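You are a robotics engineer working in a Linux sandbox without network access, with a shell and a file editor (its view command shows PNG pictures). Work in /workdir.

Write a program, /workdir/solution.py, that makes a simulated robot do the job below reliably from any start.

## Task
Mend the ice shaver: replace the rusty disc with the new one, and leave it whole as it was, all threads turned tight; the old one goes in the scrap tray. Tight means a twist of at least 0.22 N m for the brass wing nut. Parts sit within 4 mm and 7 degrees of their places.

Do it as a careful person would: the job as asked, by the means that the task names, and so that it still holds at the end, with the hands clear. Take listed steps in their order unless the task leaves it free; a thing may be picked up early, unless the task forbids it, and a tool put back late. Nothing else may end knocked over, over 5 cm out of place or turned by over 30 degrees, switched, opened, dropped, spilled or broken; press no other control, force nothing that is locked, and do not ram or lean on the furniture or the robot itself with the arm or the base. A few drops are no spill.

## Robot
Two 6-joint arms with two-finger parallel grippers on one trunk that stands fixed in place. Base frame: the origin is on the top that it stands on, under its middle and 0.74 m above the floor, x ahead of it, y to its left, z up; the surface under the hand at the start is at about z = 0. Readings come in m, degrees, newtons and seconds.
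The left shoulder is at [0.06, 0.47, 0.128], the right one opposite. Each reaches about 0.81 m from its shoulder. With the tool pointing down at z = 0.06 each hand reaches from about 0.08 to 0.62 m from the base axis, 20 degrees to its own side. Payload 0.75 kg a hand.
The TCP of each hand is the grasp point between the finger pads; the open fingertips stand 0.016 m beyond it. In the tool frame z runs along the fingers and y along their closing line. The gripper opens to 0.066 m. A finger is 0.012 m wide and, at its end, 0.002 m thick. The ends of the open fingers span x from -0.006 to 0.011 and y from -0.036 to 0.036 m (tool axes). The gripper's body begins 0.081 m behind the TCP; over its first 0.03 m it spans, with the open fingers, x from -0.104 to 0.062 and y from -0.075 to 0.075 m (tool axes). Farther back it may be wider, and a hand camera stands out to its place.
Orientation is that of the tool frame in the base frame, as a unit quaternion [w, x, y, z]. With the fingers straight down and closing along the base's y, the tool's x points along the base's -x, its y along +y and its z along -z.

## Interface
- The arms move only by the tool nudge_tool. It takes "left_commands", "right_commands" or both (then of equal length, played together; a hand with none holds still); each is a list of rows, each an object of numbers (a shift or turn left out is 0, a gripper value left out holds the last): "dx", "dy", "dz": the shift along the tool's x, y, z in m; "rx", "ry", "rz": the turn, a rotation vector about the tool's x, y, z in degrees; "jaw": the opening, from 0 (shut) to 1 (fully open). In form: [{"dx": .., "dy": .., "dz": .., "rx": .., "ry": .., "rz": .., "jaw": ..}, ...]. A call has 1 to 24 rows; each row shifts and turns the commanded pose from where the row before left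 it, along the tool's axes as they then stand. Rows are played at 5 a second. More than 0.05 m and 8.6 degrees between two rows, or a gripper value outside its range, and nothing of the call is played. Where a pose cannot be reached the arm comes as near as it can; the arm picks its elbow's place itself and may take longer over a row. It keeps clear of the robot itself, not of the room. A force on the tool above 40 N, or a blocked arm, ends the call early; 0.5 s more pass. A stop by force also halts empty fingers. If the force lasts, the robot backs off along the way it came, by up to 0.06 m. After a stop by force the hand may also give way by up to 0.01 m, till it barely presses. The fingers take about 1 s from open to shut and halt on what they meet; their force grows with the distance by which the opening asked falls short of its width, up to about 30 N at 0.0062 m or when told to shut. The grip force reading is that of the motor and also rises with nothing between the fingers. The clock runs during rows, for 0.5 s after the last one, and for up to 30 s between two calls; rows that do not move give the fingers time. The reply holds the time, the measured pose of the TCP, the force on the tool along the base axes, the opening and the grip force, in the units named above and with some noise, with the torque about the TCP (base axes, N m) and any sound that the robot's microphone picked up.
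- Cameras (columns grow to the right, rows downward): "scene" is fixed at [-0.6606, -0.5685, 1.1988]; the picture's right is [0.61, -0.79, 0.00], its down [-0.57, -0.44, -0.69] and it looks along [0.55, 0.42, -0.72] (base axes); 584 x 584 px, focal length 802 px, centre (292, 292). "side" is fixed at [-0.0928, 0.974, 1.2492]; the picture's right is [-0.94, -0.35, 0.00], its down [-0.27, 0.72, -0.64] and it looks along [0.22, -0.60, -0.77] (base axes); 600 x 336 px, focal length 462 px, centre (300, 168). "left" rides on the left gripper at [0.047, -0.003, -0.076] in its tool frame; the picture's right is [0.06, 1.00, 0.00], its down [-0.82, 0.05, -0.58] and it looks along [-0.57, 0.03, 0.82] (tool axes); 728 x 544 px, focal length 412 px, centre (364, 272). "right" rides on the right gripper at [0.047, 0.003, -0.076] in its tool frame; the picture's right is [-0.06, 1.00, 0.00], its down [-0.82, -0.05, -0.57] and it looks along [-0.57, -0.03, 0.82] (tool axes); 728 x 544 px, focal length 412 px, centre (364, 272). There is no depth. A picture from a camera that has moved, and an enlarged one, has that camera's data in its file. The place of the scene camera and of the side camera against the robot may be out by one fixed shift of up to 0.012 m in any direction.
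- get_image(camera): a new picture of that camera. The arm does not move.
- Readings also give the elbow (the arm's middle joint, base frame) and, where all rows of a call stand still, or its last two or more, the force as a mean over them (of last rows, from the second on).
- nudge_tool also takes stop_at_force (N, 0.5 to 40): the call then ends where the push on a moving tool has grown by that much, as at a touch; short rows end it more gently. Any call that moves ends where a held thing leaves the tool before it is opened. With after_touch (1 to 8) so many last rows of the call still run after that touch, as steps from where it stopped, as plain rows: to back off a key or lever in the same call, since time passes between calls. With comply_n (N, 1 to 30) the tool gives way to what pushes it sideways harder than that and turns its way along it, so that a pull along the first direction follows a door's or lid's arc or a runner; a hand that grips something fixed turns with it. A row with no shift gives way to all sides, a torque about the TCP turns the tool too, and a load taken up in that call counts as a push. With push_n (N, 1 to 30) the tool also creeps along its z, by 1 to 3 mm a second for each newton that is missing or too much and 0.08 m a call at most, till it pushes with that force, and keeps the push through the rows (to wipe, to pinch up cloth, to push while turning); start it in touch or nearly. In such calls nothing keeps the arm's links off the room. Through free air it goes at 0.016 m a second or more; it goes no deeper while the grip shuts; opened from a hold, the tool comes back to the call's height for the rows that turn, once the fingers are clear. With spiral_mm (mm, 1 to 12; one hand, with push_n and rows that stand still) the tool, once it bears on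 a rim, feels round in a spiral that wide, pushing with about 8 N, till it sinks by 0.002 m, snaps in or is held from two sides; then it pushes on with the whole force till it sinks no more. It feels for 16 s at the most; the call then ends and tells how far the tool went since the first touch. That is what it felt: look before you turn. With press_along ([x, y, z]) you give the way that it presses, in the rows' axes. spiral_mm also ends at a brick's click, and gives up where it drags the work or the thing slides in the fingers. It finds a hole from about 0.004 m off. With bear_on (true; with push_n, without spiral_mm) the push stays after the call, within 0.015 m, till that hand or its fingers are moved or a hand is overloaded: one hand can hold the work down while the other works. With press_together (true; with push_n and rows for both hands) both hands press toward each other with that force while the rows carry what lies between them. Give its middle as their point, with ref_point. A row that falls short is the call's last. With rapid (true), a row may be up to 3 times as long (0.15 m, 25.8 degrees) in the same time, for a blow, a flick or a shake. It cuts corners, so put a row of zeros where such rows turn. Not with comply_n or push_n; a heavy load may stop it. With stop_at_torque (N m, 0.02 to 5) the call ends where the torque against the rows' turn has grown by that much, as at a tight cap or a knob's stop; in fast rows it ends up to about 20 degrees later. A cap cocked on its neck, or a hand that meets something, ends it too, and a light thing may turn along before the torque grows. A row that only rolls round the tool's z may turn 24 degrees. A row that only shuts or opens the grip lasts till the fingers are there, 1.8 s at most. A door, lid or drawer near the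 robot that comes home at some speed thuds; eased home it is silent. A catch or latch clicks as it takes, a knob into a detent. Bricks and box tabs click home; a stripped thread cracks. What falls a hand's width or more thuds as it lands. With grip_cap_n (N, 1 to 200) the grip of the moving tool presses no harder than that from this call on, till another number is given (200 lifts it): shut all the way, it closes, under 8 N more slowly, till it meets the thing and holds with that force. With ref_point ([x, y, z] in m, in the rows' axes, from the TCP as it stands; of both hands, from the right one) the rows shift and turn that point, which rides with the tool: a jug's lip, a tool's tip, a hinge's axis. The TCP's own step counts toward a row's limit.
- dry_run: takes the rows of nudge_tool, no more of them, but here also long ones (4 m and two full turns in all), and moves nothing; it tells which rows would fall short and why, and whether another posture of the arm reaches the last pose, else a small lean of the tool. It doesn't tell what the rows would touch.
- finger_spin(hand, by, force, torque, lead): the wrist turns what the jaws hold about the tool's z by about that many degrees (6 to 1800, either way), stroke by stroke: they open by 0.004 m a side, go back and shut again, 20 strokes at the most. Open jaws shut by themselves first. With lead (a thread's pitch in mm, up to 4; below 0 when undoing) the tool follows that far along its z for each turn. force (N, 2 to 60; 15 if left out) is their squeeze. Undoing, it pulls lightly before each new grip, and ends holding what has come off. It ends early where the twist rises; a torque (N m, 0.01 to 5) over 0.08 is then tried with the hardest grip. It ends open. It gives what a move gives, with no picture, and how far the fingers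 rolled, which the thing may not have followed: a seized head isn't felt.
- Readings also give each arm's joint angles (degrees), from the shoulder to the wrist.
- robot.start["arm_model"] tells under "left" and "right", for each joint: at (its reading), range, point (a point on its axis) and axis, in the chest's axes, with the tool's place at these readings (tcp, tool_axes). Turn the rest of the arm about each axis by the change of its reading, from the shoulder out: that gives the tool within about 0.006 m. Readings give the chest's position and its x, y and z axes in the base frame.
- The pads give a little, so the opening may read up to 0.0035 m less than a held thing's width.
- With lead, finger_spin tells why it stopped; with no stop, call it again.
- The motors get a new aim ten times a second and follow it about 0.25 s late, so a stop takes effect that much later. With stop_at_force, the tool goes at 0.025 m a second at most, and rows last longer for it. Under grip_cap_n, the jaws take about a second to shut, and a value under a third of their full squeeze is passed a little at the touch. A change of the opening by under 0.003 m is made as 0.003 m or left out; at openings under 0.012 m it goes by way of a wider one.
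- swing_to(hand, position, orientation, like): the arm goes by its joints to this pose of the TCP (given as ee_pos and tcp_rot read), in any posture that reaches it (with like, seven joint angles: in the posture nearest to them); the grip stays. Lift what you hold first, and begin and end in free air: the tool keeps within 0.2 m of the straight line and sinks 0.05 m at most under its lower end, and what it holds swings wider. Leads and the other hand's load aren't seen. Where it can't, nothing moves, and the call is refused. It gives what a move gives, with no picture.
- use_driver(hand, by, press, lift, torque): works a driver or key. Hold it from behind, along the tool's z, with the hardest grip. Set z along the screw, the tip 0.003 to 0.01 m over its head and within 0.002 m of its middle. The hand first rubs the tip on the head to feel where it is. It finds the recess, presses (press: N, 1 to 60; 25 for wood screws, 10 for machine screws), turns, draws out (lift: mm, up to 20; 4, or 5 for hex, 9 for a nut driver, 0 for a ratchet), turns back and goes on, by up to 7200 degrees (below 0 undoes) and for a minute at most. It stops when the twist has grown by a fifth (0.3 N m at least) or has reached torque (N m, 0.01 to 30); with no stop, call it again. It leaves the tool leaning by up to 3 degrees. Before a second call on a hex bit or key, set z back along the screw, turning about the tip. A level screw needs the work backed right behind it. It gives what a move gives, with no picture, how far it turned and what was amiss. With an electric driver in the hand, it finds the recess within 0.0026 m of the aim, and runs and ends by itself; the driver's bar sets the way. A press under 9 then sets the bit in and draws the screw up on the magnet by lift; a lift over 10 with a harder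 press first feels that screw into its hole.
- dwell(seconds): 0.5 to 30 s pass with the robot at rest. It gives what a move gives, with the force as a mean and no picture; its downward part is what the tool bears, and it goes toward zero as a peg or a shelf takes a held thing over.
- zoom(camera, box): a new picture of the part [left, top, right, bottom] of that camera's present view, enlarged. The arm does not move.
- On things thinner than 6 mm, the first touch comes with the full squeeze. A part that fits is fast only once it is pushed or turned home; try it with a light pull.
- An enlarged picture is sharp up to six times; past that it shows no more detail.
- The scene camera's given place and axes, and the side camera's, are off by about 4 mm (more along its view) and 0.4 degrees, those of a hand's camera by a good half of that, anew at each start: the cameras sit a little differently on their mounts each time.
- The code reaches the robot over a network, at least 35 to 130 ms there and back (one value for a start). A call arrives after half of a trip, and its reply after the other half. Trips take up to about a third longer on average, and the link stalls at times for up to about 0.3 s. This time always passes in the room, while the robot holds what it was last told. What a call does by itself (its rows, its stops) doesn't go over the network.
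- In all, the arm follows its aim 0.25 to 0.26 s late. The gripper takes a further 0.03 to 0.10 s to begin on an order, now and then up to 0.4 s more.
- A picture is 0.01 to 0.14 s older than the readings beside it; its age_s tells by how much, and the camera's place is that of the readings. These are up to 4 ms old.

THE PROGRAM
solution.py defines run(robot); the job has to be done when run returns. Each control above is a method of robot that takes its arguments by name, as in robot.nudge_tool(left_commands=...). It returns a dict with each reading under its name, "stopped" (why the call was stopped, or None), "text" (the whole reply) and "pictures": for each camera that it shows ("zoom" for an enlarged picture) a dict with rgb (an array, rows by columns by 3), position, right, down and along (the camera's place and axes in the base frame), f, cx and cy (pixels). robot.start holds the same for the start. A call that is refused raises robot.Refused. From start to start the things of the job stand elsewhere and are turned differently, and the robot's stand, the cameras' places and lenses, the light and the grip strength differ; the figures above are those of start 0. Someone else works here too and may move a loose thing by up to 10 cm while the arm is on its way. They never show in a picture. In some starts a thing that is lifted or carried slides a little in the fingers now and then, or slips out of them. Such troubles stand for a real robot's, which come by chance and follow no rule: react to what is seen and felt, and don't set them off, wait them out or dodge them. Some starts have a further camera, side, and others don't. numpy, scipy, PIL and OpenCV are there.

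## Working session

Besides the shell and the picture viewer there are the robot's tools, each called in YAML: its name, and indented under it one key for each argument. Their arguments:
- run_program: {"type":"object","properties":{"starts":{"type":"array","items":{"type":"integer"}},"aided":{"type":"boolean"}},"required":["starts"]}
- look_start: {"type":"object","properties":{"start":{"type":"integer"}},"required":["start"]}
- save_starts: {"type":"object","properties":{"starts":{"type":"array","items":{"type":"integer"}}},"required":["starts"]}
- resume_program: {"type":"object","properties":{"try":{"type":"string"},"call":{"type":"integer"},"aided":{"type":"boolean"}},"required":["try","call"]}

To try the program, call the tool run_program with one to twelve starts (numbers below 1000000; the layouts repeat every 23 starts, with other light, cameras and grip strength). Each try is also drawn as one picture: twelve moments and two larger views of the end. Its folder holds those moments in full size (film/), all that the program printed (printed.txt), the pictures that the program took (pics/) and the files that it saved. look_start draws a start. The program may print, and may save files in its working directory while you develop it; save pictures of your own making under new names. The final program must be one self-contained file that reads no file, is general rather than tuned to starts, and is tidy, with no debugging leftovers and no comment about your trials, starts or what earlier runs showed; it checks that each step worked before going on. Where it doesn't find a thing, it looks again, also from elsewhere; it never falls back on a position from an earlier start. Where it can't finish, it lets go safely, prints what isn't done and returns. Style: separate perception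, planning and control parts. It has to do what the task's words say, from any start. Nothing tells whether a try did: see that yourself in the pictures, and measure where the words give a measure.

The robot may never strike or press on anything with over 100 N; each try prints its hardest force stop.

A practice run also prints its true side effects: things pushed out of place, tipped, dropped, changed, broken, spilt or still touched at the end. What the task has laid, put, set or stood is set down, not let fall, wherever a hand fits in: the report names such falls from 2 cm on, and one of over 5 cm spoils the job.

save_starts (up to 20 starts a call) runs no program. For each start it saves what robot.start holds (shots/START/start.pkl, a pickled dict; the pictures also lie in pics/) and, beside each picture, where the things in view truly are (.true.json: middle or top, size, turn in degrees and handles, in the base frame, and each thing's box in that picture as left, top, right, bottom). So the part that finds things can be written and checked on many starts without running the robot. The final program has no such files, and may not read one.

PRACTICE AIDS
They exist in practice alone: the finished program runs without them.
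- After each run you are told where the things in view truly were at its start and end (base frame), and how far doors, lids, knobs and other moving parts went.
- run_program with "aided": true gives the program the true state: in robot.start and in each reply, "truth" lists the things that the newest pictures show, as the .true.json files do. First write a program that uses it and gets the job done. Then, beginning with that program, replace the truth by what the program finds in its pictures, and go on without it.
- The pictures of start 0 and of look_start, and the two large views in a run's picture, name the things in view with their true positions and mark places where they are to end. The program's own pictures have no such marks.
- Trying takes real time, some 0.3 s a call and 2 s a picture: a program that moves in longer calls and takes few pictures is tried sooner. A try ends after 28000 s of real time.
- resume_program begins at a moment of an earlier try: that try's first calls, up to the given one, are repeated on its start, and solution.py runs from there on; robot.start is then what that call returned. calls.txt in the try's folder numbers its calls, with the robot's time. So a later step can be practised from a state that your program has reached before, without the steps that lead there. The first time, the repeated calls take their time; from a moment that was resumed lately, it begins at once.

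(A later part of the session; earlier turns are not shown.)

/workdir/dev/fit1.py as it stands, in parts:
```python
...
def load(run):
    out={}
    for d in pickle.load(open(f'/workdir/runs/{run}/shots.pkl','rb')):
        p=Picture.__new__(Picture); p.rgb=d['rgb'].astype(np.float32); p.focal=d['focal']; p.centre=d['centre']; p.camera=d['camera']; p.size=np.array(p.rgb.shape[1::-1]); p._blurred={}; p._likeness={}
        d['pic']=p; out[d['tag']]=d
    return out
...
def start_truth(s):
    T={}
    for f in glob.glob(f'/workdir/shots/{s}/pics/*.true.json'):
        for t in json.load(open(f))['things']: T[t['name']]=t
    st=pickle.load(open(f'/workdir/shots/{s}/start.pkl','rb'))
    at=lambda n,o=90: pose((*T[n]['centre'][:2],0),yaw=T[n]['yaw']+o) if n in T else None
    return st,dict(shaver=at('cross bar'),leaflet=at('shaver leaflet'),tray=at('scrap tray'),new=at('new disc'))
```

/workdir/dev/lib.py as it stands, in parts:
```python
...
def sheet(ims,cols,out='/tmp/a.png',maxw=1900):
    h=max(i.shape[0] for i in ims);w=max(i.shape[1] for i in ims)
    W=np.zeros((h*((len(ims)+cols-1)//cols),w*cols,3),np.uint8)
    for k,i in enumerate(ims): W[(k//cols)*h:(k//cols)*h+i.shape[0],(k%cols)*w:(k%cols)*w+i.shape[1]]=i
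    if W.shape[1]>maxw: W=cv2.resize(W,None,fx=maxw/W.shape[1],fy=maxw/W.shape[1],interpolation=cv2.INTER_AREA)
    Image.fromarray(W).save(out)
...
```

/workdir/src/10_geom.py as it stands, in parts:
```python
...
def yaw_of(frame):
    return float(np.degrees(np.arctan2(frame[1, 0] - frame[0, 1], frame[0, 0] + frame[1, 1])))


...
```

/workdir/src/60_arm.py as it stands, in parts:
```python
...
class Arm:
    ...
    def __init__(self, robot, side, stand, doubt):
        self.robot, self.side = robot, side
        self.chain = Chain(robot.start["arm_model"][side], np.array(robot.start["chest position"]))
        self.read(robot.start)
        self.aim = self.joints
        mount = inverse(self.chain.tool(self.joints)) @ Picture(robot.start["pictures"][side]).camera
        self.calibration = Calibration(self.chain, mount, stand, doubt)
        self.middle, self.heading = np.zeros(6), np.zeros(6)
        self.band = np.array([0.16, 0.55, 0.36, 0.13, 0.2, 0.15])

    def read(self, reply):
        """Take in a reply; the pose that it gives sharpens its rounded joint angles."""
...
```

```bash
cd /workdir; cat dev/base2.py dev/lib.py dev/fit1.py; cat solution.py; cat /tmp/t.py
```

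```text
exec(open('/workdir/dev/lib.py').read())
np.set_printoptions(precision=2,suppress=True,linewidth=190,floatmode='fixed',sign=' ')
def truth(r,name): return [t for t in r.get('truth',[]) if t['name']==name]
S6=np.repeat([1000,1],3)
SOL=dict(frame=FRAME,old=draw_disc(RUST),drum=draw_drum(),spindle=draw_spindle(),bar=draw_bar(),nutL=draw_nut(),nutR=draw_nut(),wheel=draw_wheel())
HOME=dict(frame=pose(),old=pose((0,0,.082)),drum=pose((0,0,.086)),spindle=pose((0,0,.092)),bar=pose((0,0,.150)),nutL=pose((0,.078,.1623)),nutR=pose((0,-.078,.1623)),wheel=pose((0,0,.185)))
def fingers(a,tool=None):
    tool=a.tool if tool is None else tool
    return {f'{a.side}{s}':Body(FINGERS[s],tool@pose((0,s*a.width/2,0))) for s in SIDES}
class W:
    def __init__(s,robot,state=None):
        s.robot=robot; s.n=0; s.shots=[]
        if state:
            d=pickle.load(open(state,'rb'))
            import types
            s.scene={k:Body(SOL[k],p) for k,p in d['scene'].items()}
            for h in 'LR':
                a=Arm.__new__(Arm); a.__dict__.update(d[h]); a.robot=s
                cal=d[h+'c']; a.chain=Chain.__new__(Chain); a.chain.__dict__.update(d[h+'k'])
                a.calibration=Calibration.__new__(Calibration); a.calibration.__dict__.update(cal); a.calibration.chain=a.chain
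                setattr(s,h,a)
            s.start=d['start']; s.extra=d['extra']; s.n=d['n']
            return
        s.start=robot.start; s.extra={}
        c=truth(robot.start,'cross bar')[0]['centre']
        stand=pose((-c[0]+0.005,-c[1]-0.004,0))
        s.L=Arm(s,'left',stand,0.02); s.R=Arm(s,'right',stand,0.02)
        s.scene={k:Body(SOL[k],HOME[k]) for k in SOL}
    def __getattr__(s,name):
        def f(**k):
            s.n+=1; r=getattr(s.robot,name)(**k); s.last=r
            return r
        return f
    def save(s,tag):
        d=dict(scene={k:b.pose for k,b in s.scene.items()},start=s.start,extra=s.extra,n=s.n)
        for h in 'LR':
            a=getattr(s,h); d[h]={k:v for k,v in a.__dict__.items() if k not in('robot','chain','calibration')}
            d[h+'k']=a.chain.__dict__; d[h+'c']={k:v for k,v in a.calibration.__dict__.items() if k!='chain'}
        pickle.dump(d,open(f'state_{tag}.pkl','wb')); print('SAVED',tag,'call',s.n)
    def keep(s,tag,a,p):
        s.shots.append(dict(tag=tag,side=a.side,rgb=p.rgb.astype(np.uint8),focal=p.focal,centre=p.centre,camera=p.camera,tool=s.L.tool,width=s.L.width,scene={k:b.pose for k,b in s.scene.items()},truth=s.last.get('truth')))
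        pickle.dump(s.shots,open('shots.pkl','wb'))
        Image.fromarray(p.rgb.astype(np.uint8)).save(f'v{len(s.shots):02d}_{tag}.png')
    def snap(s,tag,a,at=None,r=None):
        p=a.picture(None if at is None else np.array(at,float),r); s.keep(tag,a,p); return p
    def mount(s,a):
        pics=[];scene={};names=[]
        mv=None
        cal=a.calibration; mount=cal.first_mount; 
        for i,w in enumerate((0.066,0.03)):
            a.jaws(w); a.send([{}]); off=pose((i*1.,0,1))
            p=a.picture().seen_from(pose((0,0,1))@mount)
            sc=fingers(a,pose((0,0,1)))
            mv=Mover(p.eye,loose(2.2*MM,0.15) if mv is None else np.linalg.cholesky(mv.spread),pictures=[p])
            sup=fit([p],sc,list(sc),[mv],24 if i==0 else 5)
            mount=pose((0,0,-1))@mv.motion@p.camera
            print('mount',a.side,overall(sup.values()),mount[:3,3]*1000,np.sqrt(np.diag(mv.spread))*S6)
        cal.set_mount(mount,mv.spread+np.diag(np.repeat([0.2*MM,0.05],3)**2))
        a.jaws(0.066)
    def locate(s,a,coarse=False,p=None,names=None):
        p=p or a.picture(); pred=p.camera
        names=names or [k for k,b in s.scene.items() if norm(b.pose[:2,3])<0.09 and k!='wheel']
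        sc={**s.scene,**fingers(a)}
        if coarse:
            m=aim_at_red(p,list(s.scene.values()),list(fingers(a).values()),150)
            p=p.seen_from(m@p.camera); sc.update(fingers(a,m@a.tool))
            mv=Mover(p.eye,loose(0.015,3),pictures=[p],bodies=fingers(a))
            fit([p],sc,names,[mv],16); p=p.seen_from(mv.motion@p.camera); sc.update(fingers(a,mv.motion@m@a.tool))
        mv=Mover(p.eye,loose(0.005,1),pictures=[p],bodies=fingers(a))
        sup=overall(fit([p],sc,names,[mv],8).values()); cam=mv.motion@p.camera
        print('locate',a.side,'%.2f %d'%sup,difference(cam,pred)*S6,np.sqrt(np.diag(mv.spread))*S6)
        if sup.share>0.6: a.calibration.learn(a.joints,cam,mv.spread)
        return p.seen_from(cam)
    def go(s,a,p,yaw,lean=0,settle=False,**k):
        G=pose(p,down(yaw,lean)); a.move(G,**k)
        if settle: s.settle(a,G)
        return G
    def settle(s,a,G,**k):
        n=s.n; e=difference(G,a.tool)*S6; ok=a.settle(G,**k); print('settle',e,'->',difference(G,a.tool)*S6,s.n-n,ok)
    def say(s,tag,a=None):
        a=a or s.L; r=a.reply; T=a.tool
        print(tag,'t',r['time_s'],'tool',T[:3,3]*1000,'yaw %.1f'%yaw_of(T@np.diag([-1,1,-1,1])),'w',a.width,'F',r[a.side+'_force'],'M',r[a.side+'_wrist_torque'],r['stopped'])
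    def tr(s,*names):
        for t in s.last.get('truth',[]):
            if any(n in t['name'] for n in names): print('   truth',t['name'],t.get('centre'),t.get('size'),t['yaw'],t.get('tilt'),t.get('foot_top_z'))
    def calibrate(s):
        L,R=s.L,s.R
        s.go(L,(0.03,0.13,0.30),-80); s.mount(L); s.locate(L,True)
        for p,yaw,lean in(((0.10,0.06,0.28),-130,0),((-0.03,0.1,0.29),-40,0),((0.0,0.04,0.29),-90,0),((0.03,0.16,0.2),-100,10),((0.12,0.0,0.27),-180,0),((0.02,0.1,0.29),-90,0)):
            if p[2]<0.25: s.go(L,(p[0],p[1],0.28),yaw)
            s.go(L,p,yaw,lean); s.locate(L,len(L.calibration.sightings)<3)
            if p[2]<0.25: s.go(L,(p[0],p[1],0.28),yaw)
        print(L.calibration.values[:12],L.calibration.stand[:3,3]*1000,L.calibration.values[18:]*S6)
        s.go(L,(0.03,0.16,0.30),-80)
        R.calibration.first_stand=L.calibration.stand; R.calibration.prior[12,12]=R.calibration.prior[13,13]=0.003**2
        s.go(R,(0.16,-0.25,0.27),90); s.mount(R)
        for p,yaw,lean in(((0.10,-0.18,0.26),115,10),((0.0,-0.2,0.22),90,30),((0.17,-0.15,0.16),135,35),((0.15,-0.16,0.24),130,30)):
            s.go(R,p,yaw,lean); s.locate(R,len(R.calibration.sightings)<3)
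        print(R.calibration.values[:12],R.calibration.stand[:3,3]*1000,R.calibration.values[18:]*S6)
def put(w,x,y,yaw,zt,width,name,top=0.27,T=None):
    L=w.L
    w.go(L,(*L.tool[:2,3],top),yaw_of(L.tool@np.diag([-1,1,-1,1])))
    w.go(L,(x,y,top),yaw)
    w.go(L,(x,y,zt+0.012),yaw,settle=True)
    w.go(L,(x,y,zt+0.004),yaw,step=0.004)
    w.go(L,(x,y,zt-0.001),yaw,step=0.003,free=False); w.say('put '+name); w.tr(name)
    L.relax(); L.jaws(width); w.say('open'); w.tr(name)
    w.go(L,(x,y,zt+0.04),yaw,step=0.008); w.snap(name[-4:]+'_p',L); w.tr(name)
    w.go(L,(x,y,top),yaw)
import glob,pickle,json,os,time
for _f in sorted(glob.glob('/workdir/src/*.py')): exec(compile(open(_f).read(),_f,'exec'))
from PIL import Image
def overlay(pic,groups,others=(),scale=2,spacing=3,crop=None):
    im=cv2.resize(pic.rgb.astype(np.uint8),None,fx=scale,fy=scale,interpolation=cv2.INTER_CUBIC)
    cols=[(0,255,255),(0,255,0),(255,0,255),(60,120,255),(255,255,255),(255,255,0),(255,128,0)]
    for k,b in enumerate(groups):
        if not any(s.trust>0 for s in b.solids): continue
        e,_=visible_edges(pic,[b],[g for g in groups if g is not b]+list(others),spacing)
        for p in (pic.project(e.point)+0.5)*scale-0.5:
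            cv2.circle(im,(int(round(p[0]*16)),int(round(p[1]*16))),12,cols[k%len(cols)],-1,cv2.LINE_AA,4)
    return im
def sheet(ims,cols,out='/tmp/a.png',maxw=1900):
    h=max(i.shape[0] for i in ims);w=max(i.shape[1] for i in ims)
    W=np.zeros((h*((len(ims)+cols-1)//cols),w*cols,3),np.uint8)
    for k,i in enumerate(ims): W[(k//cols)*h:(k//cols)*h+i.shape[0],(k%cols)*w:(k%cols)*w+i.shape[1]]=i
    if W.shape[1]>maxw: W=cv2.resize(W,None,fx=maxw/W.shape[1],fy=maxw/W.shape[1],interpolation=cv2.INTER_AREA)
    Image.fromarray(W).save(out)
np.set_printoptions(precision=4,suppress=True,linewidth=170)
exec(open('/workdir/dev/base2.py').read())
exec(open('/workdir/dev/bundle.py').read())
def load(run):
    out={}
    for d in pickle.load(open(f'/workdir/runs/{run}/shots.pkl','rb')):
        p=Picture.__new__(Picture); p.rgb=d['rgb'].astype(np.float32); p.focal=d['focal']; p.centre=d['centre']; p.camera=d['camera']; p.size=np.array(p.rgb.shape[1::-1]); p._blurred={}; p._likeness={}
        d['pic']=p; out[d['tag']]=d
    return out
def fing(d): return [Body(FINGERS[s],d['tool']@pose((0,s*d['width']/2,0))) for s in SIDES]
def start_truth(s):
    T={}
    for f in glob.glob(f'/workdir/shots/{s}/pics/*.true.json'):
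        for t in json.load(open(f))['things']: T[t['name']]=t
    st=pickle.load(open(f'/workdir/shots/{s}/start.pkl','rb'))
    at=lambda n,o=90: pose((*T[n]['centre'][:2],0),yaw=T[n]['yaw']+o) if n in T else None
    return st,dict(shaver=at('cross bar'),leaflet=at('shaver leaflet'),tray=at('scrap tray'),new=at('new disc'))
exec(open('/workdir/dev/base2.py').read())
def run(robot):
    w=W(robot,'/workdir/runs/014_start3/state_nuts.pkl')
    L,R=w.L,w.R
    w.go(L,(0,-0.003,0.26),-90); L.jaws(0.05); w.locate(L); w.snap('bar0',L); w.snap('bar0R',R,(0,0,0.17),0.08)
    w.go(L,(0,-0.003,0.19),-90,settle=True,step=0.01)
    w.go(L,(0,-0.003,0.1705),-90,settle=True,step=0.005)
    L.jaws(0); w.say('bar'); w.snap('bar1',L); w.snap('bar1R',R,(0,0,0.17),0.08)
    w.go(L,(0,-0.003,0.19),-90,step=0.003,free=False); w.say('bar'); w.tr('bar','spindle')
    w.snap('bar2R',R,(0,0,0.17),0.08)
    w.go(L,(0,-0.003,0.235),-90,step=0.004,free=False); w.say('bar'); w.tr('bar','spindle')
    w.snap('bar3',L); w.snap('bar3R',R,(0,0,0.18),0.08); del w.scene['bar']
    put(w,0.16,0.36,-90,0.0205,0.045,'bar')
    w.save('bar')
    w.go(L,(0,-0.003,0.26),-90); L.jaws(0.03); w.locate(L); w.snap('sp0',L); w.snap('sp0R',R,(0,0,0.15),0.08)
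    w.go(L,(0,-0.003,0.225),-90,settle=True,step=0.01)
    w.go(L,(0,-0.003,0.203),-90,settle=True,step=0.005)
    L.jaws(0); w.say('spindle'); w.snap('sp1',L); w.tr('spindle')
    w.go(L,(0,-0.003,0.275),-90,step=0.005,free=False); w.say('sp'); w.tr('drum','spindle')
    w.snap('sp2',L); w.snap('sp2R',R,(0,0,0.19),0.09); del w.scene['spindle']
    put(w,-0.125,0.17,-150,0.111,0.03,'spindle',top=0.30)
    w.save('spindle')
    w.go(L,(0.0483,-0.003,0.24),-90); L.jaws(0.03); w.locate(L); w.snap('dr0',L)
    w.go(L,(0.0483,-0.003,0.165),-90,settle=True,step=0.01)
    w.go(L,(0.0483,-0.003,0.136),-90,settle=True,step=0.005)
    L.jaws(0); w.say('drum'); w.snap('dr1',L); w.tr('drum')
    w.go(L,(0.0483,-0.003,0.16),-90,step=0.003,free=False); w.say('dr'); w.tr('drum','disc')
    w.snap('dr2',L); w.snap('dr2R',R,(0,0,0.13),0.08); 
    w.go(L,(0.0483,-0.003,0.24),-90,step=0.008,free=False); w.say('dr'); w.tr('drum','disc'); del w.scene['drum']
    put(w,0.225,0.2,-90,0.05,0.03,'drum')
    w.save('drum')
    w.go(L,(0,-0.003,0.22),-90); L.jaws(0.04); w.locate(L); w.snap('di0',L); w.snap('di0R',R,(0,0,0.09),0.07)
    w.go(L,(0,-0.003,0.13),-90,settle=True,step=0.01)
    w.go(L,(0,-0.003,0.105),-90,settle=True,step=0.005)
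    L.jaws(0); w.say('disc'); w.snap('di1',L); w.tr('disc')
    w.go(L,(0,-0.003,0.135),-90,step=0.003,free=False); w.say('di'); w.tr('disc')
    w.snap('di2',L); w.snap('di2R',R,(0,0,0.1),0.07); 
    w.go(L,(0,-0.003,0.22),-90,step=0.008,free=False); w.snap('di3R',R,(0,0,0.09),0.07)
    w.save('disc')
exec(open('/workdir/dev/fit1.py').read())
rob=[Body(draw_robot([(0.06,0.47),(0.06,-0.47)]),pose())]
shaver=[Body(FRAME,pose())]+[Body(p.solids,p.home) for n,p in PARTS.items() if n!=NEW_DISC]
def err(P,T,per): return '%5.0f %5.0f %4.0f'%(*((P-T)[:2,3]*1000),wrap(yaw_of(P)-yaw_of(T),per))
for s in range(23):
    st,T=start_truth(s); line='%2d'%s
    for c in('scene',):
        p=Picture(st['pictures'][c]); t=time.time()
        C=ColourSearch(p,rob).candidates(shaver,180,np.array([.2,0,0]),.5)
        line+=' | shaver '+' '.join('%.2f'%c[0] for c in C).ljust(15)+err(C[0][1],T['shaver'],180)+' %.1fs'%(time.time()-t); t=time.time()
        cs=ColourSearch(p,rob+placed(C[0][1],shaver))
        for n,so,per in(('leaflet',draw_leaflet(),360),('tray',draw_tray(),180),('new',PARTS[NEW_DISC].solids,180)):
            C=cs.candidates([Body(so,pose())],per,np.array([.25,0,0]),.8)
            line+=f' | {n} '+' '.join('%.2f'%c[0] for c in C).ljust(15)+(err(C[0][1],T[n],per) if C else ' '*16)+' %.1fs'%(time.time()-t); t=time.time()
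    print(line,flush=True)
```

View /workdir/start0/pics/000_scene.png

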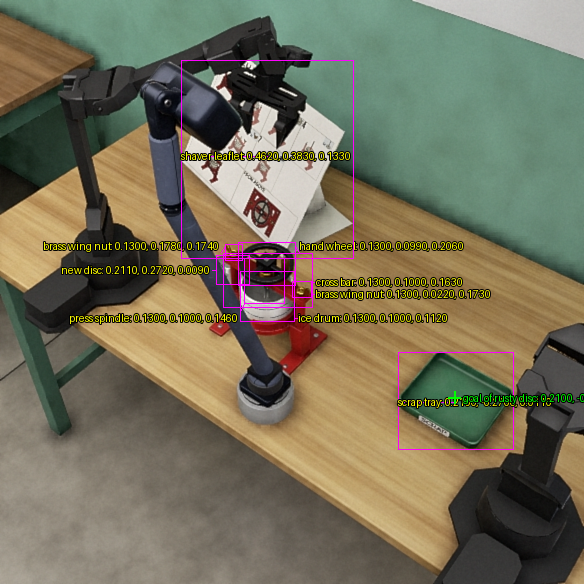

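```bash
cd /workdir; cat > /tmp/t2.py <<'E'
exec(open('/workdir/dev/fit1.py').read())
ims=[]
for s in range(23):
    st,T=start_truth(s)
    im=cv2.resize(st['pictures']['scene']['rgb'],(380,380),interpolation=cv2.INTER_AREA).copy()
    cv2.putText(im,str(s),(5,20),0,0.7,(255,255,0),2); ims.append(im)
    f=lambda P: '(%.3f %.3f %4.0f)'%(*P[:2,3],yaw_of(P)) if P is not None else None
    print(s,{k:f(v) for k,v in T.items()},list(st['pictures']),st['left_ee_pos'],st['right_ee_pos'],st['arm_model']['left']['point'][0])
sheet(ims,5)
E
python3 /tmp/t2.py
```

```text
0 {'shaver': '(0.130 0.100    0)', 'leaflet': '(0.462 0.383  -16)', 'tray': '(0.210 -0.270    0)', 'new': '(0.211 0.272  180)'} ['scene', 'right', 'left', 'side'] [0.2762, 0.2213, 0.3357] [0.3006, -0.4704, 0.3247] [0.06, 0.47, -0.048]
1 {'shaver': '(0.130 0.100    0)', 'leaflet': '(0.423 0.432  -12)', 'tray': '(0.210 -0.270    0)', 'new': '(0.118 0.315  161)'} ['scene', 'right', 'left', 'side'] [0.2849, 0.3504, 0.3361] [0.3008, -0.4699, 0.325] [0.06, 0.47, -0.048]
2 {'shaver': '(0.130 0.100    0)', 'leaflet': '(0.501 0.454   -6)', 'tray': '(0.210 -0.270    0)', 'new': '(0.126 0.303  -34)'} ['scene', 'right', 'left', 'side'] [0.3355, 0.4465, 0.3357] [0.3006, -0.4693, 0.3249] [0.06, 0.47, -0.048]
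3 {'shaver': '(0.130 0.100    0)', 'leaflet': '(0.496 0.329    8)', 'tray': '(0.210 -0.270    0)', 'new': '(0.180 0.316   32)'} ['scene', 'right', 'left', 'side'] [0.3363, 0.4341, 0.3354] [0.3005, -0.4695, 0.3254] [0.06, 0.47, -0.048]
4 {'shaver': '(0.130 0.100    0)', 'leaflet': '(0.497 0.367   -3)', 'tray': '(0.210 -0.270    0)', 'new': '(0.244 0.453  -36)'} ['scene', 'right', 'left', 'side'] [0.3126, 0.3393, 0.3357] [0.301, -0.4698, 0.3253] [0.06, 0.47, -0.048]
5 {'shaver': '(0.130 0.100    0)', 'leaflet': '(0.400 0.528    7)', 'tray': '(0.210 -0.270    0)', 'new': '(0.181 0.299 -119)'} ['scene', 'right', 'left', 'side'] [0.3197, 0.3125, 0.3359] [0.3008, -0.4703, 0.3251] [0.06, 0.47, -0.048]
6 {'shaver': '(0.080 0.100    0)', 'leaflet': '(0.340 0.341    1)', 'tray': '(0.160 -0.270    0)', 'new': '(0.118 0.289 -145)'} ['scene', 'right', 'left', 'side'] [0.2654, 0.3996, 0.3884] [0.3008, -0.4693, 0.3253] [0.06, 0.47, -0.048]
7 {'shaver': '(0.080 0.100    0)', 'leaflet': '(0.333 0.432   -3)', 'tray': '(0.160 -0.270    0)', 'new': '(0.138 0.299   66)'} ['scene', 'right', 'left', 'side'] [0.2674, 0.3221, 0.3356] [0.3008, -0.4696, 0.325] [0.06, 0.47, -0.048]
8 {'shaver': '(0.130 0.050    0)', 'leaflet': '(0.502 0.358   -6)', 'tray': '(0.210 -0.320    0)', 'new': '(0.290 0.147   53)'} ['scene', 'right', 'left', 'side'] [0.268, 0.108, 0.3346] [0.2573, -0.1319, 0.3341] [0.06, 0.47, -0.048]
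9 {'shaver': '(0.130 0.100    0)', 'leaflet': '(0.368 0.540    6)', 'tray': '(0.210 -0.270    0)', 'new': '(0.042 0.280  -87)'} ['scene', 'right', 'left', 'side'] [0.2604, 0.3283, 0.3782] [0.3006, -0.4699, 0.325] [0.06, 0.47, -0.048]
10 {'shaver': '(0.130 0.100    0)', 'leaflet': '(0.466 0.434    5)', 'tray': '(0.210 -0.270    0)', 'new': '(0.246 0.369   57)'} ['scene', 'right', 'left', 'side'] [0.3191, 0.3922, 0.3355] [0.3008, -0.4701, 0.3248] [0.06, 0.47, -0.048]
11 {'shaver': '(0.130 0.100    0)', 'leaflet': '(0.416 0.386  -16)', 'tray': '(0.210 -0.270    0)', 'new': '(0.112 0.302  166)'} ['scene', 'right', 'left', 'side'] [0.2604, 0.3272, 0.3361] [0.3007, -0.4702, 0.3253] [0.06, 0.47, -0.048]
12 {'shaver': '(0.130 0.100    0)', 'leaflet': '(0.513 0.399   -1)', 'tray': '(0.210 -0.270    0)', 'new': '(0.201 0.264   30)'} ['scene', 'right', 'left', 'side'] [0.2726, 0.2267, 0.3358] [0.3006, -0.47, 0.325] [0.06, 0.47, -0.048]
13 {'shaver': '(0.130 0.100    0)', 'leaflet': '(0.465 0.435    6)', 'tray': '(0.210 -0.270    0)', 'new': '(0.286 0.085  116)'} ['scene', 'right', 'left', 'side'] [0.2766, 0.2215, 0.3351] [0.3006, -0.4694, 0.325] [0.06, 0.47, -0.048]
14 {'shaver': '(0.130 0.100    0)', 'leaflet': '(0.459 0.406   11)', 'tray': '(0.210 -0.270    0)', 'new': '(0.238 0.356  180)'} ['scene', 'right', 'left', 'side'] [0.2995, 0.2926, 0.3355] [0.3006, -0.4698, 0.3251] [0.06, 0.47, -0.048]
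15 {'shaver': '(0.130 0.100    0)', 'leaflet': '(0.481 0.473    0)', 'tray': '(0.210 -0.270    0)', 'new': '(0.234 0.371  -34)'} ['scene', 'right', 'left', 'side'] [0.277, 0.3512, 0.3359] [0.3006, -0.4703, 0.3251] [0.06, 0.47, -0.048]
16 {'shaver': '(0.130 0.100    0)', 'leaflet': '(0.472 0.456    7)', 'tray': '(0.210 -0.270    0)', 'new': '(0.222 0.348  129)'} ['scene', 'right', 'left', 'side'] [0.2839, 0.3079, 0.3358] [0.3007, -0.4699, 0.325] [0.06, 0.47, -0.048]
17 {'shaver': '(0.130 0.100    0)', 'leaflet': '(0.480 0.389   12)', 'tray': '(0.210 -0.270    0)', 'new': '(0.036 0.294 -102)'} ['scene', 'right', 'left', 'side'] [0.2839, 0.3078, 0.336] [0.3009, -0.4702, 0.3254] [0.06, 0.47, -0.048]
18 {'shaver': '(0.130 0.100    0)', 'leaflet': '(0.434 0.413   -7)', 'tray': '(0.210 -0.270    0)', 'new': '(0.173 0.277   10)'} ['scene', 'right', 'left', 'side'] [0.3028, 0.2894, 0.3357] [0.3006, -0.4699, 0.325] [0.06, 0.47, -0.048]
19 {'shaver': '(0.130 0.100    0)', 'leaflet': '(0.516 0.439   -2)', 'tray': '(0.210 -0.270    0)', 'new': '(0.232 0.308   31)'} ['scene', 'right', 'left', 'side'] [0.3088, 0.2826, 0.3353] [0.3005, -0.4702, 0.325] [0.06, 0.47, -0.048]
20 {'shaver': '(0.130 0.050    0)', 'leaflet': '(0.439 0.442    5)', 'tray': '(0.210 -0.320    0)', 'new': '(0.173 0.298  -91)'} ['scene', 'right', 'left', 'side'] [0.3085, 0.1733, 0.3347] [0.2759, -0.0863, 0.3337] [0.06, 0.47, -0.048]
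21 {'shaver': '(0.080 0.100    0)', 'leaflet': '(0.372 0.431  -19)', 'tray': '(0.160 -0.270    0)', 'new': '(0.000 0.301 -169)'} ['scene', 'right', 'left', 'side'] [0.2657, 0.323, 0.3361] [0.3007, -0.4692, 0.3249] [0.06, 0.47, -0.048]
22 {'shaver': '(0.130 0.050    0)', 'leaflet': '(0.464 0.434   16)', 'tray': '(0.210 -0.320    0)', 'new': '(0.096 0.276 -129)'} ['scene', 'right', 'left', 'side'] [0.2877, 0.2052, 0.3349] [0.3005, -0.47, 0.3251] [0.06, 0.47, -0.048]
```

View /tmp/a.png

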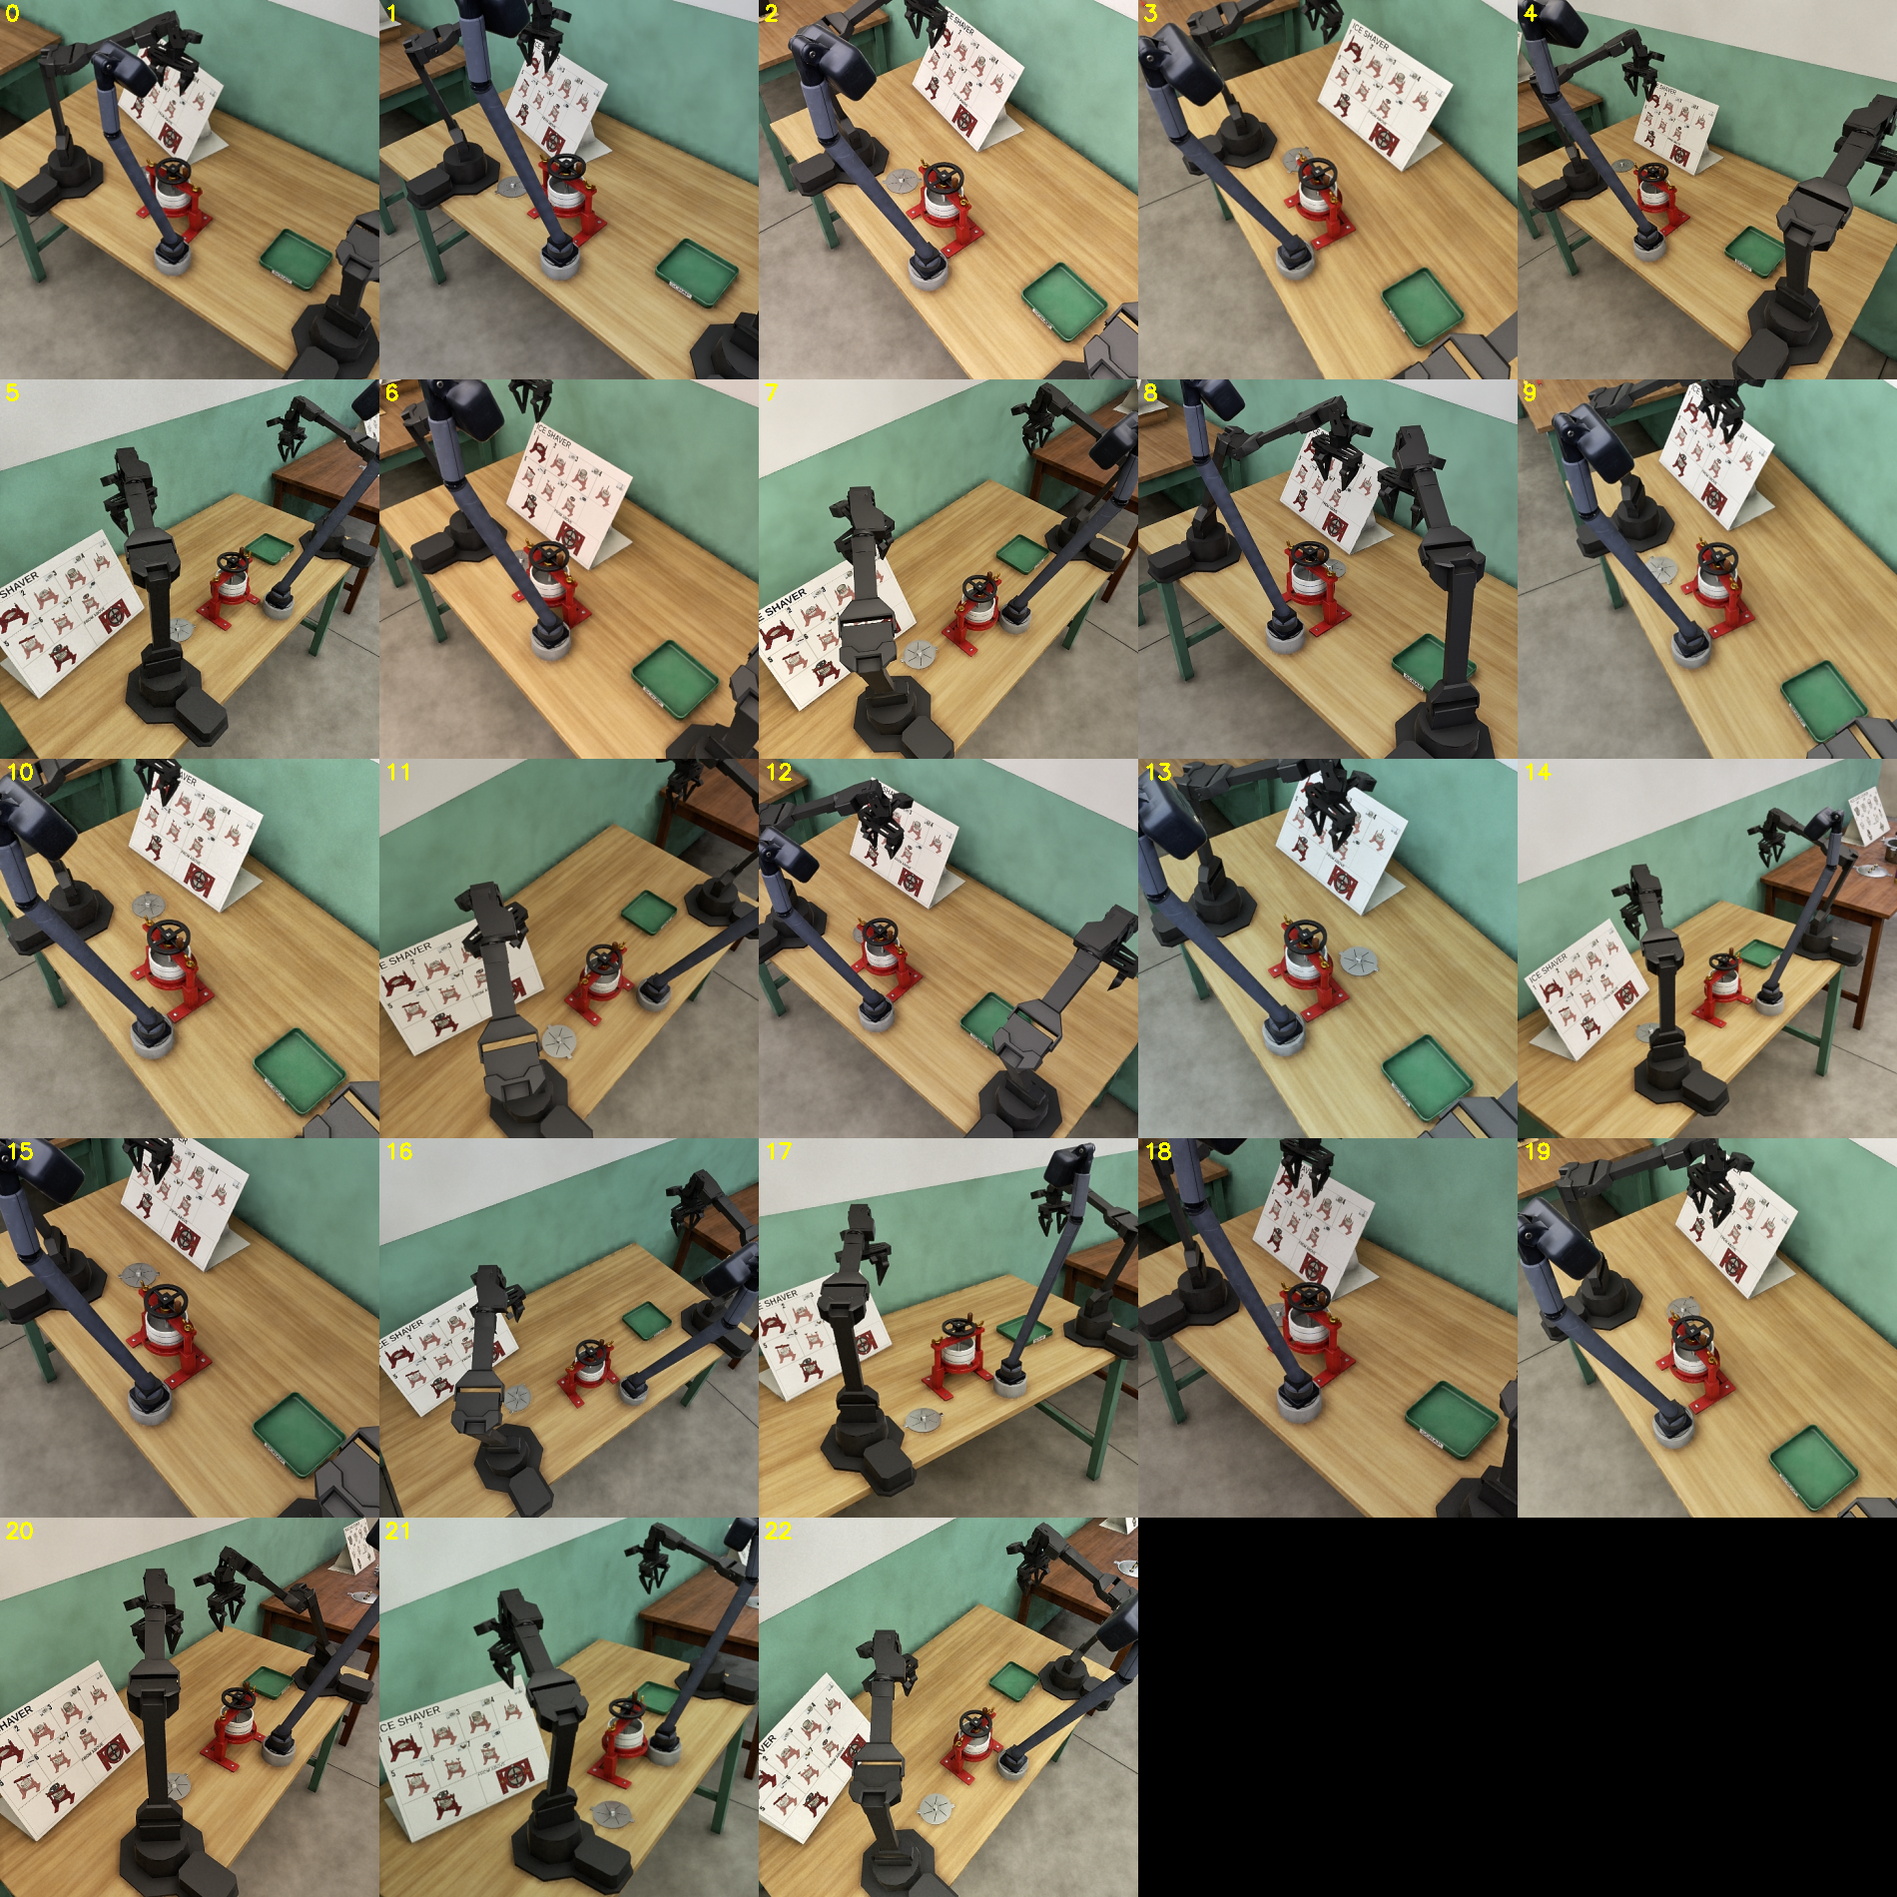

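```bash
cd /workdir; cat > /tmp/t2.py <<'E'
exec(open('/workdir/dev/fit1.py').read())
for s in range(23):
    T={}
    for f in glob.glob(f'/workdir/shots/{s}/pics/*.true.json'):
        for t in json.load(open(f))['things']: T[t['name']+('L' if 'nut' in t['name'] and t['centre'][1]>0.09 else '')]=t
    print(s,{k[-6:]:(t['yaw']) for k,t in T.items() if k not in('shaver leaflet','scrap tray','new disc')})
print(T['hand wheel']); print(T['scrap tray']); 
st,_=start_truth(0); print(st['arm_model']['left']); print(st.keys()); print(st['pictures']['scene'].keys())
E
python3 /tmp/t2.py; cat runs/015_start3/printed.txt | tail -40; ls runs/014_start3; ls shots | wc -l
```

```text
0 {'e drum': -90.0, 'pindle': -90.0, 'ss bar': -90.0, ' wheel': -90.0, 'g nutL': -90.0, 'ng nut': -90.0, 'e tray': -90.0}
1 {'e drum': -90.0, 'pindle': -90.0, 'ss bar': -90.0, ' wheel': -90.0, 'g nutL': -90.0, 'ng nut': -90.0, 'e tray': -90.0}
2 {'e drum': -90.0, 'pindle': -90.0, 'ss bar': -90.0, ' wheel': -90.0, 'g nutL': -90.0, 'ng nut': -90.0, 'y disc': -90.0, 'e tray': -90.0}
3 {'e drum': -90.0, 'pindle': -90.0, 'ss bar': -90.0, ' wheel': -90.0, 'g nutL': -90.0, 'ng nut': -90.0, 'y disc': -90.0, 'e tray': -90.0}
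4 {'e drum': -90.0, 'pindle': -90.0, 'ss bar': -90.0, ' wheel': -90.0, 'g nutL': -90.0, 'ng nut': -90.0, 'e tray': -90.0}
5 {'e drum': -90.0, 'pindle': -90.0, 'ss bar': -90.0, ' wheel': -90.0, 'g nutL': -90.0, 'ng nut': -90.0, 'e tray': -90.0}
6 {'e drum': -90.0, 'pindle': -90.0, 'ss bar': -90.0, ' wheel': -90.0, 'g nutL': -90.0, 'ng nut': -90.0, 'e tray': -90.0}
7 {'e drum': -90.0, 'pindle': -90.0, 'ss bar': -90.0, ' wheel': -90.0, 'g nutL': -90.0, 'ng nut': -90.0, 'e tray': -90.0}
8 {'e drum': -90.0, 'pindle': -90.0, 'ss bar': -90.0, ' wheel': -90.0, 'g nutL': -90.0, 'ng nut': -90.0, 'e tray': -90.0}
9 {'e drum': -90.0, 'pindle': -90.0, 'ss bar': -90.0, ' wheel': -90.0, 'g nutL': -90.0, 'ng nut': -90.0, 'y disc': -90.0, 'e tray': -90.0}
10 {'e drum': -90.0, 'pindle': -90.0, 'ss bar': -90.0, ' wheel': -90.0, 'g nutL': -90.0, 'ng nut': -90.0, 'y disc': -90.0, 'e tray': -90.0}
11 {'e drum': -90.0, 'pindle': -90.0, 'ss bar': -90.0, ' wheel': -90.0, 'g nutL': -90.0, 'ng nut': -90.0, 'y disc': -90.0, 'e tray': -90.0}
12 {'e drum': -90.0, 'pindle': -90.0, 'ss bar': -90.0, ' wheel': -90.0, 'g nutL': -90.0, 'ng nut': -90.0, 'e tray': -90.0}
13 {'e drum': -90.0, 'pindle': -90.0, 'ss bar': -90.0, ' wheel': -90.0, 'g nutL': -90.0, 'ng nut': -90.0, 'y disc': -90.0, 'e tray': -90.0}
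14 {'e drum': -90.0, 'pindle': -90.0, 'ss bar': -90.0, ' wheel': -90.0, 'g nutL': -90.0, 'ng nut': -90.0, 'e tray': -90.0}
15 {'e drum': -90.0, 'pindle': -90.0, 'ss bar': -90.0, ' wheel': -90.0, 'g nutL': -90.0, 'ng nut': -90.0, 'y disc': -90.0, 'e tray': -90.0}
16 {'e drum': -90.0, 'pindle': -90.0, 'ss bar': -90.0, ' wheel': -90.0, 'g nutL': -90.0, 'ng nut': -90.0, 'e tray': -90.0}
17 {'e drum': -90.0, 'pindle': -90.0, 'ss bar': -90.0, ' wheel': -90.0, 'g nutL': -90.0, 'ng nut': -90.0, 'e tray': -90.0}
18 {'e drum': -90.0, 'pindle': -90.0, 'ss bar': -90.0, ' wheel': -90.0, 'g nutL': -90.0, 'ng nut': -90.0, 'y disc': -90.0, 'e tray': -90.0}
19 {'e drum': -90.0, 'pindle': -90.0, 'ss bar': -90.0, ' wheel': -90.0, 'g nutL': -90.0, 'ng nut': -90.0, 'y disc': -90.0, 'e tray': -90.0}
20 {'e drum': -90.0, 'pindle': -90.0, 'ss bar': -90.0, ' wheel': -90.0, 'g nutL': -90.0, 'ng nut': -90.0, 'e tray': -90.0}
21 {'e drum': -90.0, 'pindle': -90.0, 'ss bar': -90.0, ' wheel': -90.0, 'g nutL': -90.0, 'ng nut': -90.0, 'e tray': -90.0}
22 {'e drum': -90.0, 'pindle': -90.0, 'ss bar': -90.0, ' wheel': -90.0, 'g nutL': -90.0, 'ng nut': -90.0, 'e tray': -90.0}
{'name': 'hand wheel', 'centre': [0.13, 0.049, 0.206], 'size': [0.1, 0.1, 0.042], 'yaw': -90.0, 'tilt': 1, 'foot_top_z': [0.183, 0.228]}
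{'name': 'scrap tray', 'centre': [0.21, -0.32, 0.011], 'size': [0.16, 0.15, 0.022], 'yaw': -90.0, 'tilt': 0, 'foot_top_z': [0.0, 0.022]}
{'at': [48.96, -1.58, 0.01, 70.95, 0.03, 111.37, 48.79], 'range': [[-175.0, 175.0], [-104.0, 70.0], [0.0, 0.0], [2.0, 178.0], [-175.0, 175.0], [-105.0, 126.0], [-175.0, 175.0]], 'point': [[0.06, 0.47, -0.048], [0.06, 0.47, 0.0], [0.06, 0.47, 0.0], [0.0936, 0.4314, 0.3016], [0.2165, 0.2902, 0.3721], [0.278, 0.2196, 0.4073], [0.2771, 0.2206, 0.3026]], 'axis': [[0.0, 0.0, -1.0], [0.7543, 0.6566, 0.0], [0.0, 0.0, 0.0], [0.7543, 0.6566, 0.0], [-0.6144, 0.7059, -0.3524], [0.7544, 0.6564, -0.0005], [0.0087, -0.0093, 0.9999]], 'slides': [False, False, False, False, False, False, False], 'tcp': [0.2763, 0.2214, 0.2076], 'tool_axes': [[-1.0, 0.0024, 0.008], [0.0025, 1.0, 0.0093], [-0.0079, 0.0093, -0.9999]]}
dict_keys(['stopped', 'text', 'time_s', 'left_ee_pos', 'left_tcp_rot', 'left_force', 'left_wrist_torque', 'left_grip_width', 'left_gripper_force', 'left_joint angles', 'left_elbow', 'right_ee_pos', 'right_tcp_rot', 'right_force', 'right_wrist_torque', 'right_grip_width', 'right_gripper_force', 'right_joint angles', 'right_elbow', 'chest position', 'chest axes', 'pictures', 'arm_model'])
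dict_keys(['position', 'right', 'down', 'along', 'f', 'cx', 'cy', 'age_s', 'rgb'])
sp t 464.4 tool [ -0.04  -3.26 273.25] yaw -89.7 w 0.0075 F [-1.7, 10.2, -8.9] M [-0.26, -0.04, -0.03] None
   truth ice drum [0.13, 0.1, 0.112] [0.1, 0.098, 0.052] -90.0 0 [0.086, 0.138]
   truth press spindle [0.13, 0.099, 0.218] [0.089, 0.089, 0.109] -90.0 0 [0.163, 0.272]
settle [-1.29 -1.24  1.05 -0.65  0.13 -0.08] -> [ 0.16 -0.36 -0.41  0.06 -0.08 -0.15] 2 True
put spindle t 475.1 tool [-124.60  170.43  110.57] yaw -150.1 w 0.0075 F [0.5, 0.5, 11.6] M [0.23, -0.13, -0.06] None
   truth press spindle [0.008, 0.271, 0.054] [0.089, 0.089, 0.109] -150.0 0 [0.0, 0.109]
open t 477.0 tool [-124.23  169.89  110.61] yaw -150.1 w 0.0306 F [-0.2, -3.0, -0.4] M [0.19, -0.01, 0.01] None
   truth press spindle [0.008, 0.271, 0.054] [0.089, 0.089, 0.109] -150.0 0 [0.0, 0.109]
   truth press spindle [0.008, 0.271, 0.054] [0.089, 0.089, 0.109] -150.0 0 [0.0, 0.109]
SAVED spindle call 360
locate left 0.76 477 [ 1.59 -0.02  0.45  0.08  0.36  0.02] [ 0.47  0.67  0.34  0.16  0.12  0.18]
settle [-0.12 -1.70 -0.81 -0.43 -0.07  0.28] -> [-0.25  0.13  0.28 -0.01  0.16 -0.08] 4 True
settle [ 0.10  1.01 -0.66  0.28 -0.11  0.24] -> [ 0.13  0.26  0.22 -0.13  0.15 -0.21] 5 True
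drum t 497.6 tool [ 48.02  -3.96 135.65] yaw -89.7 w 0.0018 F [-3.0, 7.0, -0.4] M [-0.3, -0.09, 0.01] None
   truth ice drum [0.131, 0.1, 0.112] [0.1, 0.098, 0.052] -90.0 0 [0.086, 0.138]
dr t 500.5 tool [ 48.18  -2.60 158.47] yaw -89.6 w 0.0018 F [-0.1, -1.2, -7.1] M [-0.25, -0.14, 0.02] None
   truth new disc [0.18, 0.316, 0.009] [0.1, 0.12, 0.018] -58.0 0 [0.0, 0.018]
   truth ice drum [0.131, 0.101, 0.135] [0.1, 0.098, 0.052] -90.0 0 [0.108, 0.161]
   truth rusty disc [0.13, 0.1, 0.091] [0.1, 0.12, 0.018] -90.0 0 [0.082, 0.1]
dr t 504.1 tool [ 48.97  -3.58 237.57] yaw -89.7 w 0.0018 F [-2.5, 8.2, -7.0] M [-0.22, -0.17, 0.03] None
   truth new disc [0.18, 0.316, 0.009] [0.1, 0.12, 0.018] -58.0 0 [0.0, 0.018]
   truth ice drum [0.132, 0.101, 0.214] [0.1, 0.098, 0.052] -90.0 0 [0.187, 0.24]
   truth rusty disc [0.13, 0.1, 0.091] [0.1, 0.12, 0.018] -90.0 0 [0.082, 0.1]
settle [ 2.58 -0.94 -0.38 -0.26 -0.05  0.70] -> [ 0.15 -0.17  0.43 -0.18  0.06  0.39] 4 True
put drum t 515.4 tool [ 225.95  199.52   49.90] yaw -90.0 w 0.0018 F [0.9, -0.7, 5.4] M [0.15, 0.27, -0.07] None
   truth ice drum [0.309, 0.304, 0.026] [0.1, 0.098, 0.052] -90.0 0 [0.0, 0.053]
open t 517.3 tool [ 225.86  199.53   50.01] yaw -90.0 w 0.0297 F [-1.3, 2.2, -0.8] M [0.15, 0.2, -0.05] None
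   truth ice drum [0.309, 0.304, 0.026] [0.1, 0.098, 0.052] -90.0 0 [0.0, 0.052]
   truth ice drum [0.309, 0.304, 0.026] [0.1, 0.098, 0.052] -90.0 0 [0.0, 0.052]
SAVED drum call 395
locate left 0.78 557 [-0.31 -0.93 -0.17  0.10 -0.07  0.06] [ 0.70  0.85  0.33  0.22  0.16  0.13]
settle [-1.56 -1.78  0.72 -0.08  0.04  0.02] -> [ 0.06 -0.34 -0.24  0.03 -0.00 -0.20] 3 True
settle [ 0.32 -0.25  0.82 -0.05 -0.06  0.14] -> [ 0.32 -0.25  0.82 -0.05 -0.06  0.14] 0 True
disc t 534.5 tool [ -0.65  -2.88 103.14] yaw -90.3 w 0.0154 F [0.2, -3.1, 5.7] M [0.34, -0.13, -0.05] None
   truth new disc [0.18, 0.316, 0.009] [0.1, 0.12, 0.018] -58.0 0 [0.0, 0.018]
   truth rusty disc [0.129, 0.1, 0.091] [0.1, 0.12, 0.018] -90.0 0 [0.082, 0.1]
di t 537.8 tool [  0.09  -3.57 133.20] yaw -89.8 w 0.0154 F [0.5, -0.9, -9.1] M [-0.28, 0.03, 0.08] None
   truth new disc [0.18, 0.316, 0.009] [0.1, 0.12, 0.018] -58.0 0 [0.0, 0.018]
   truth rusty disc [0.13, 0.099, 0.121] [0.1, 0.12, 0.018] -90.0 0 [0.111, 0.13]
SAVED disc call 412
calls.txt
film
film.png
pics
printed.txt
shots.pkl
solution.py
state_nuts.pkl
v01_ nut_p.png
v02_nutR.png
v03_ nut_p.png
v04_bar0.png
v05_bar0R.png
v06_bar1.png
v07_bar1R.png
v08_bar2R.png
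v09_bar3.png
v10_bar3R.png
23
```

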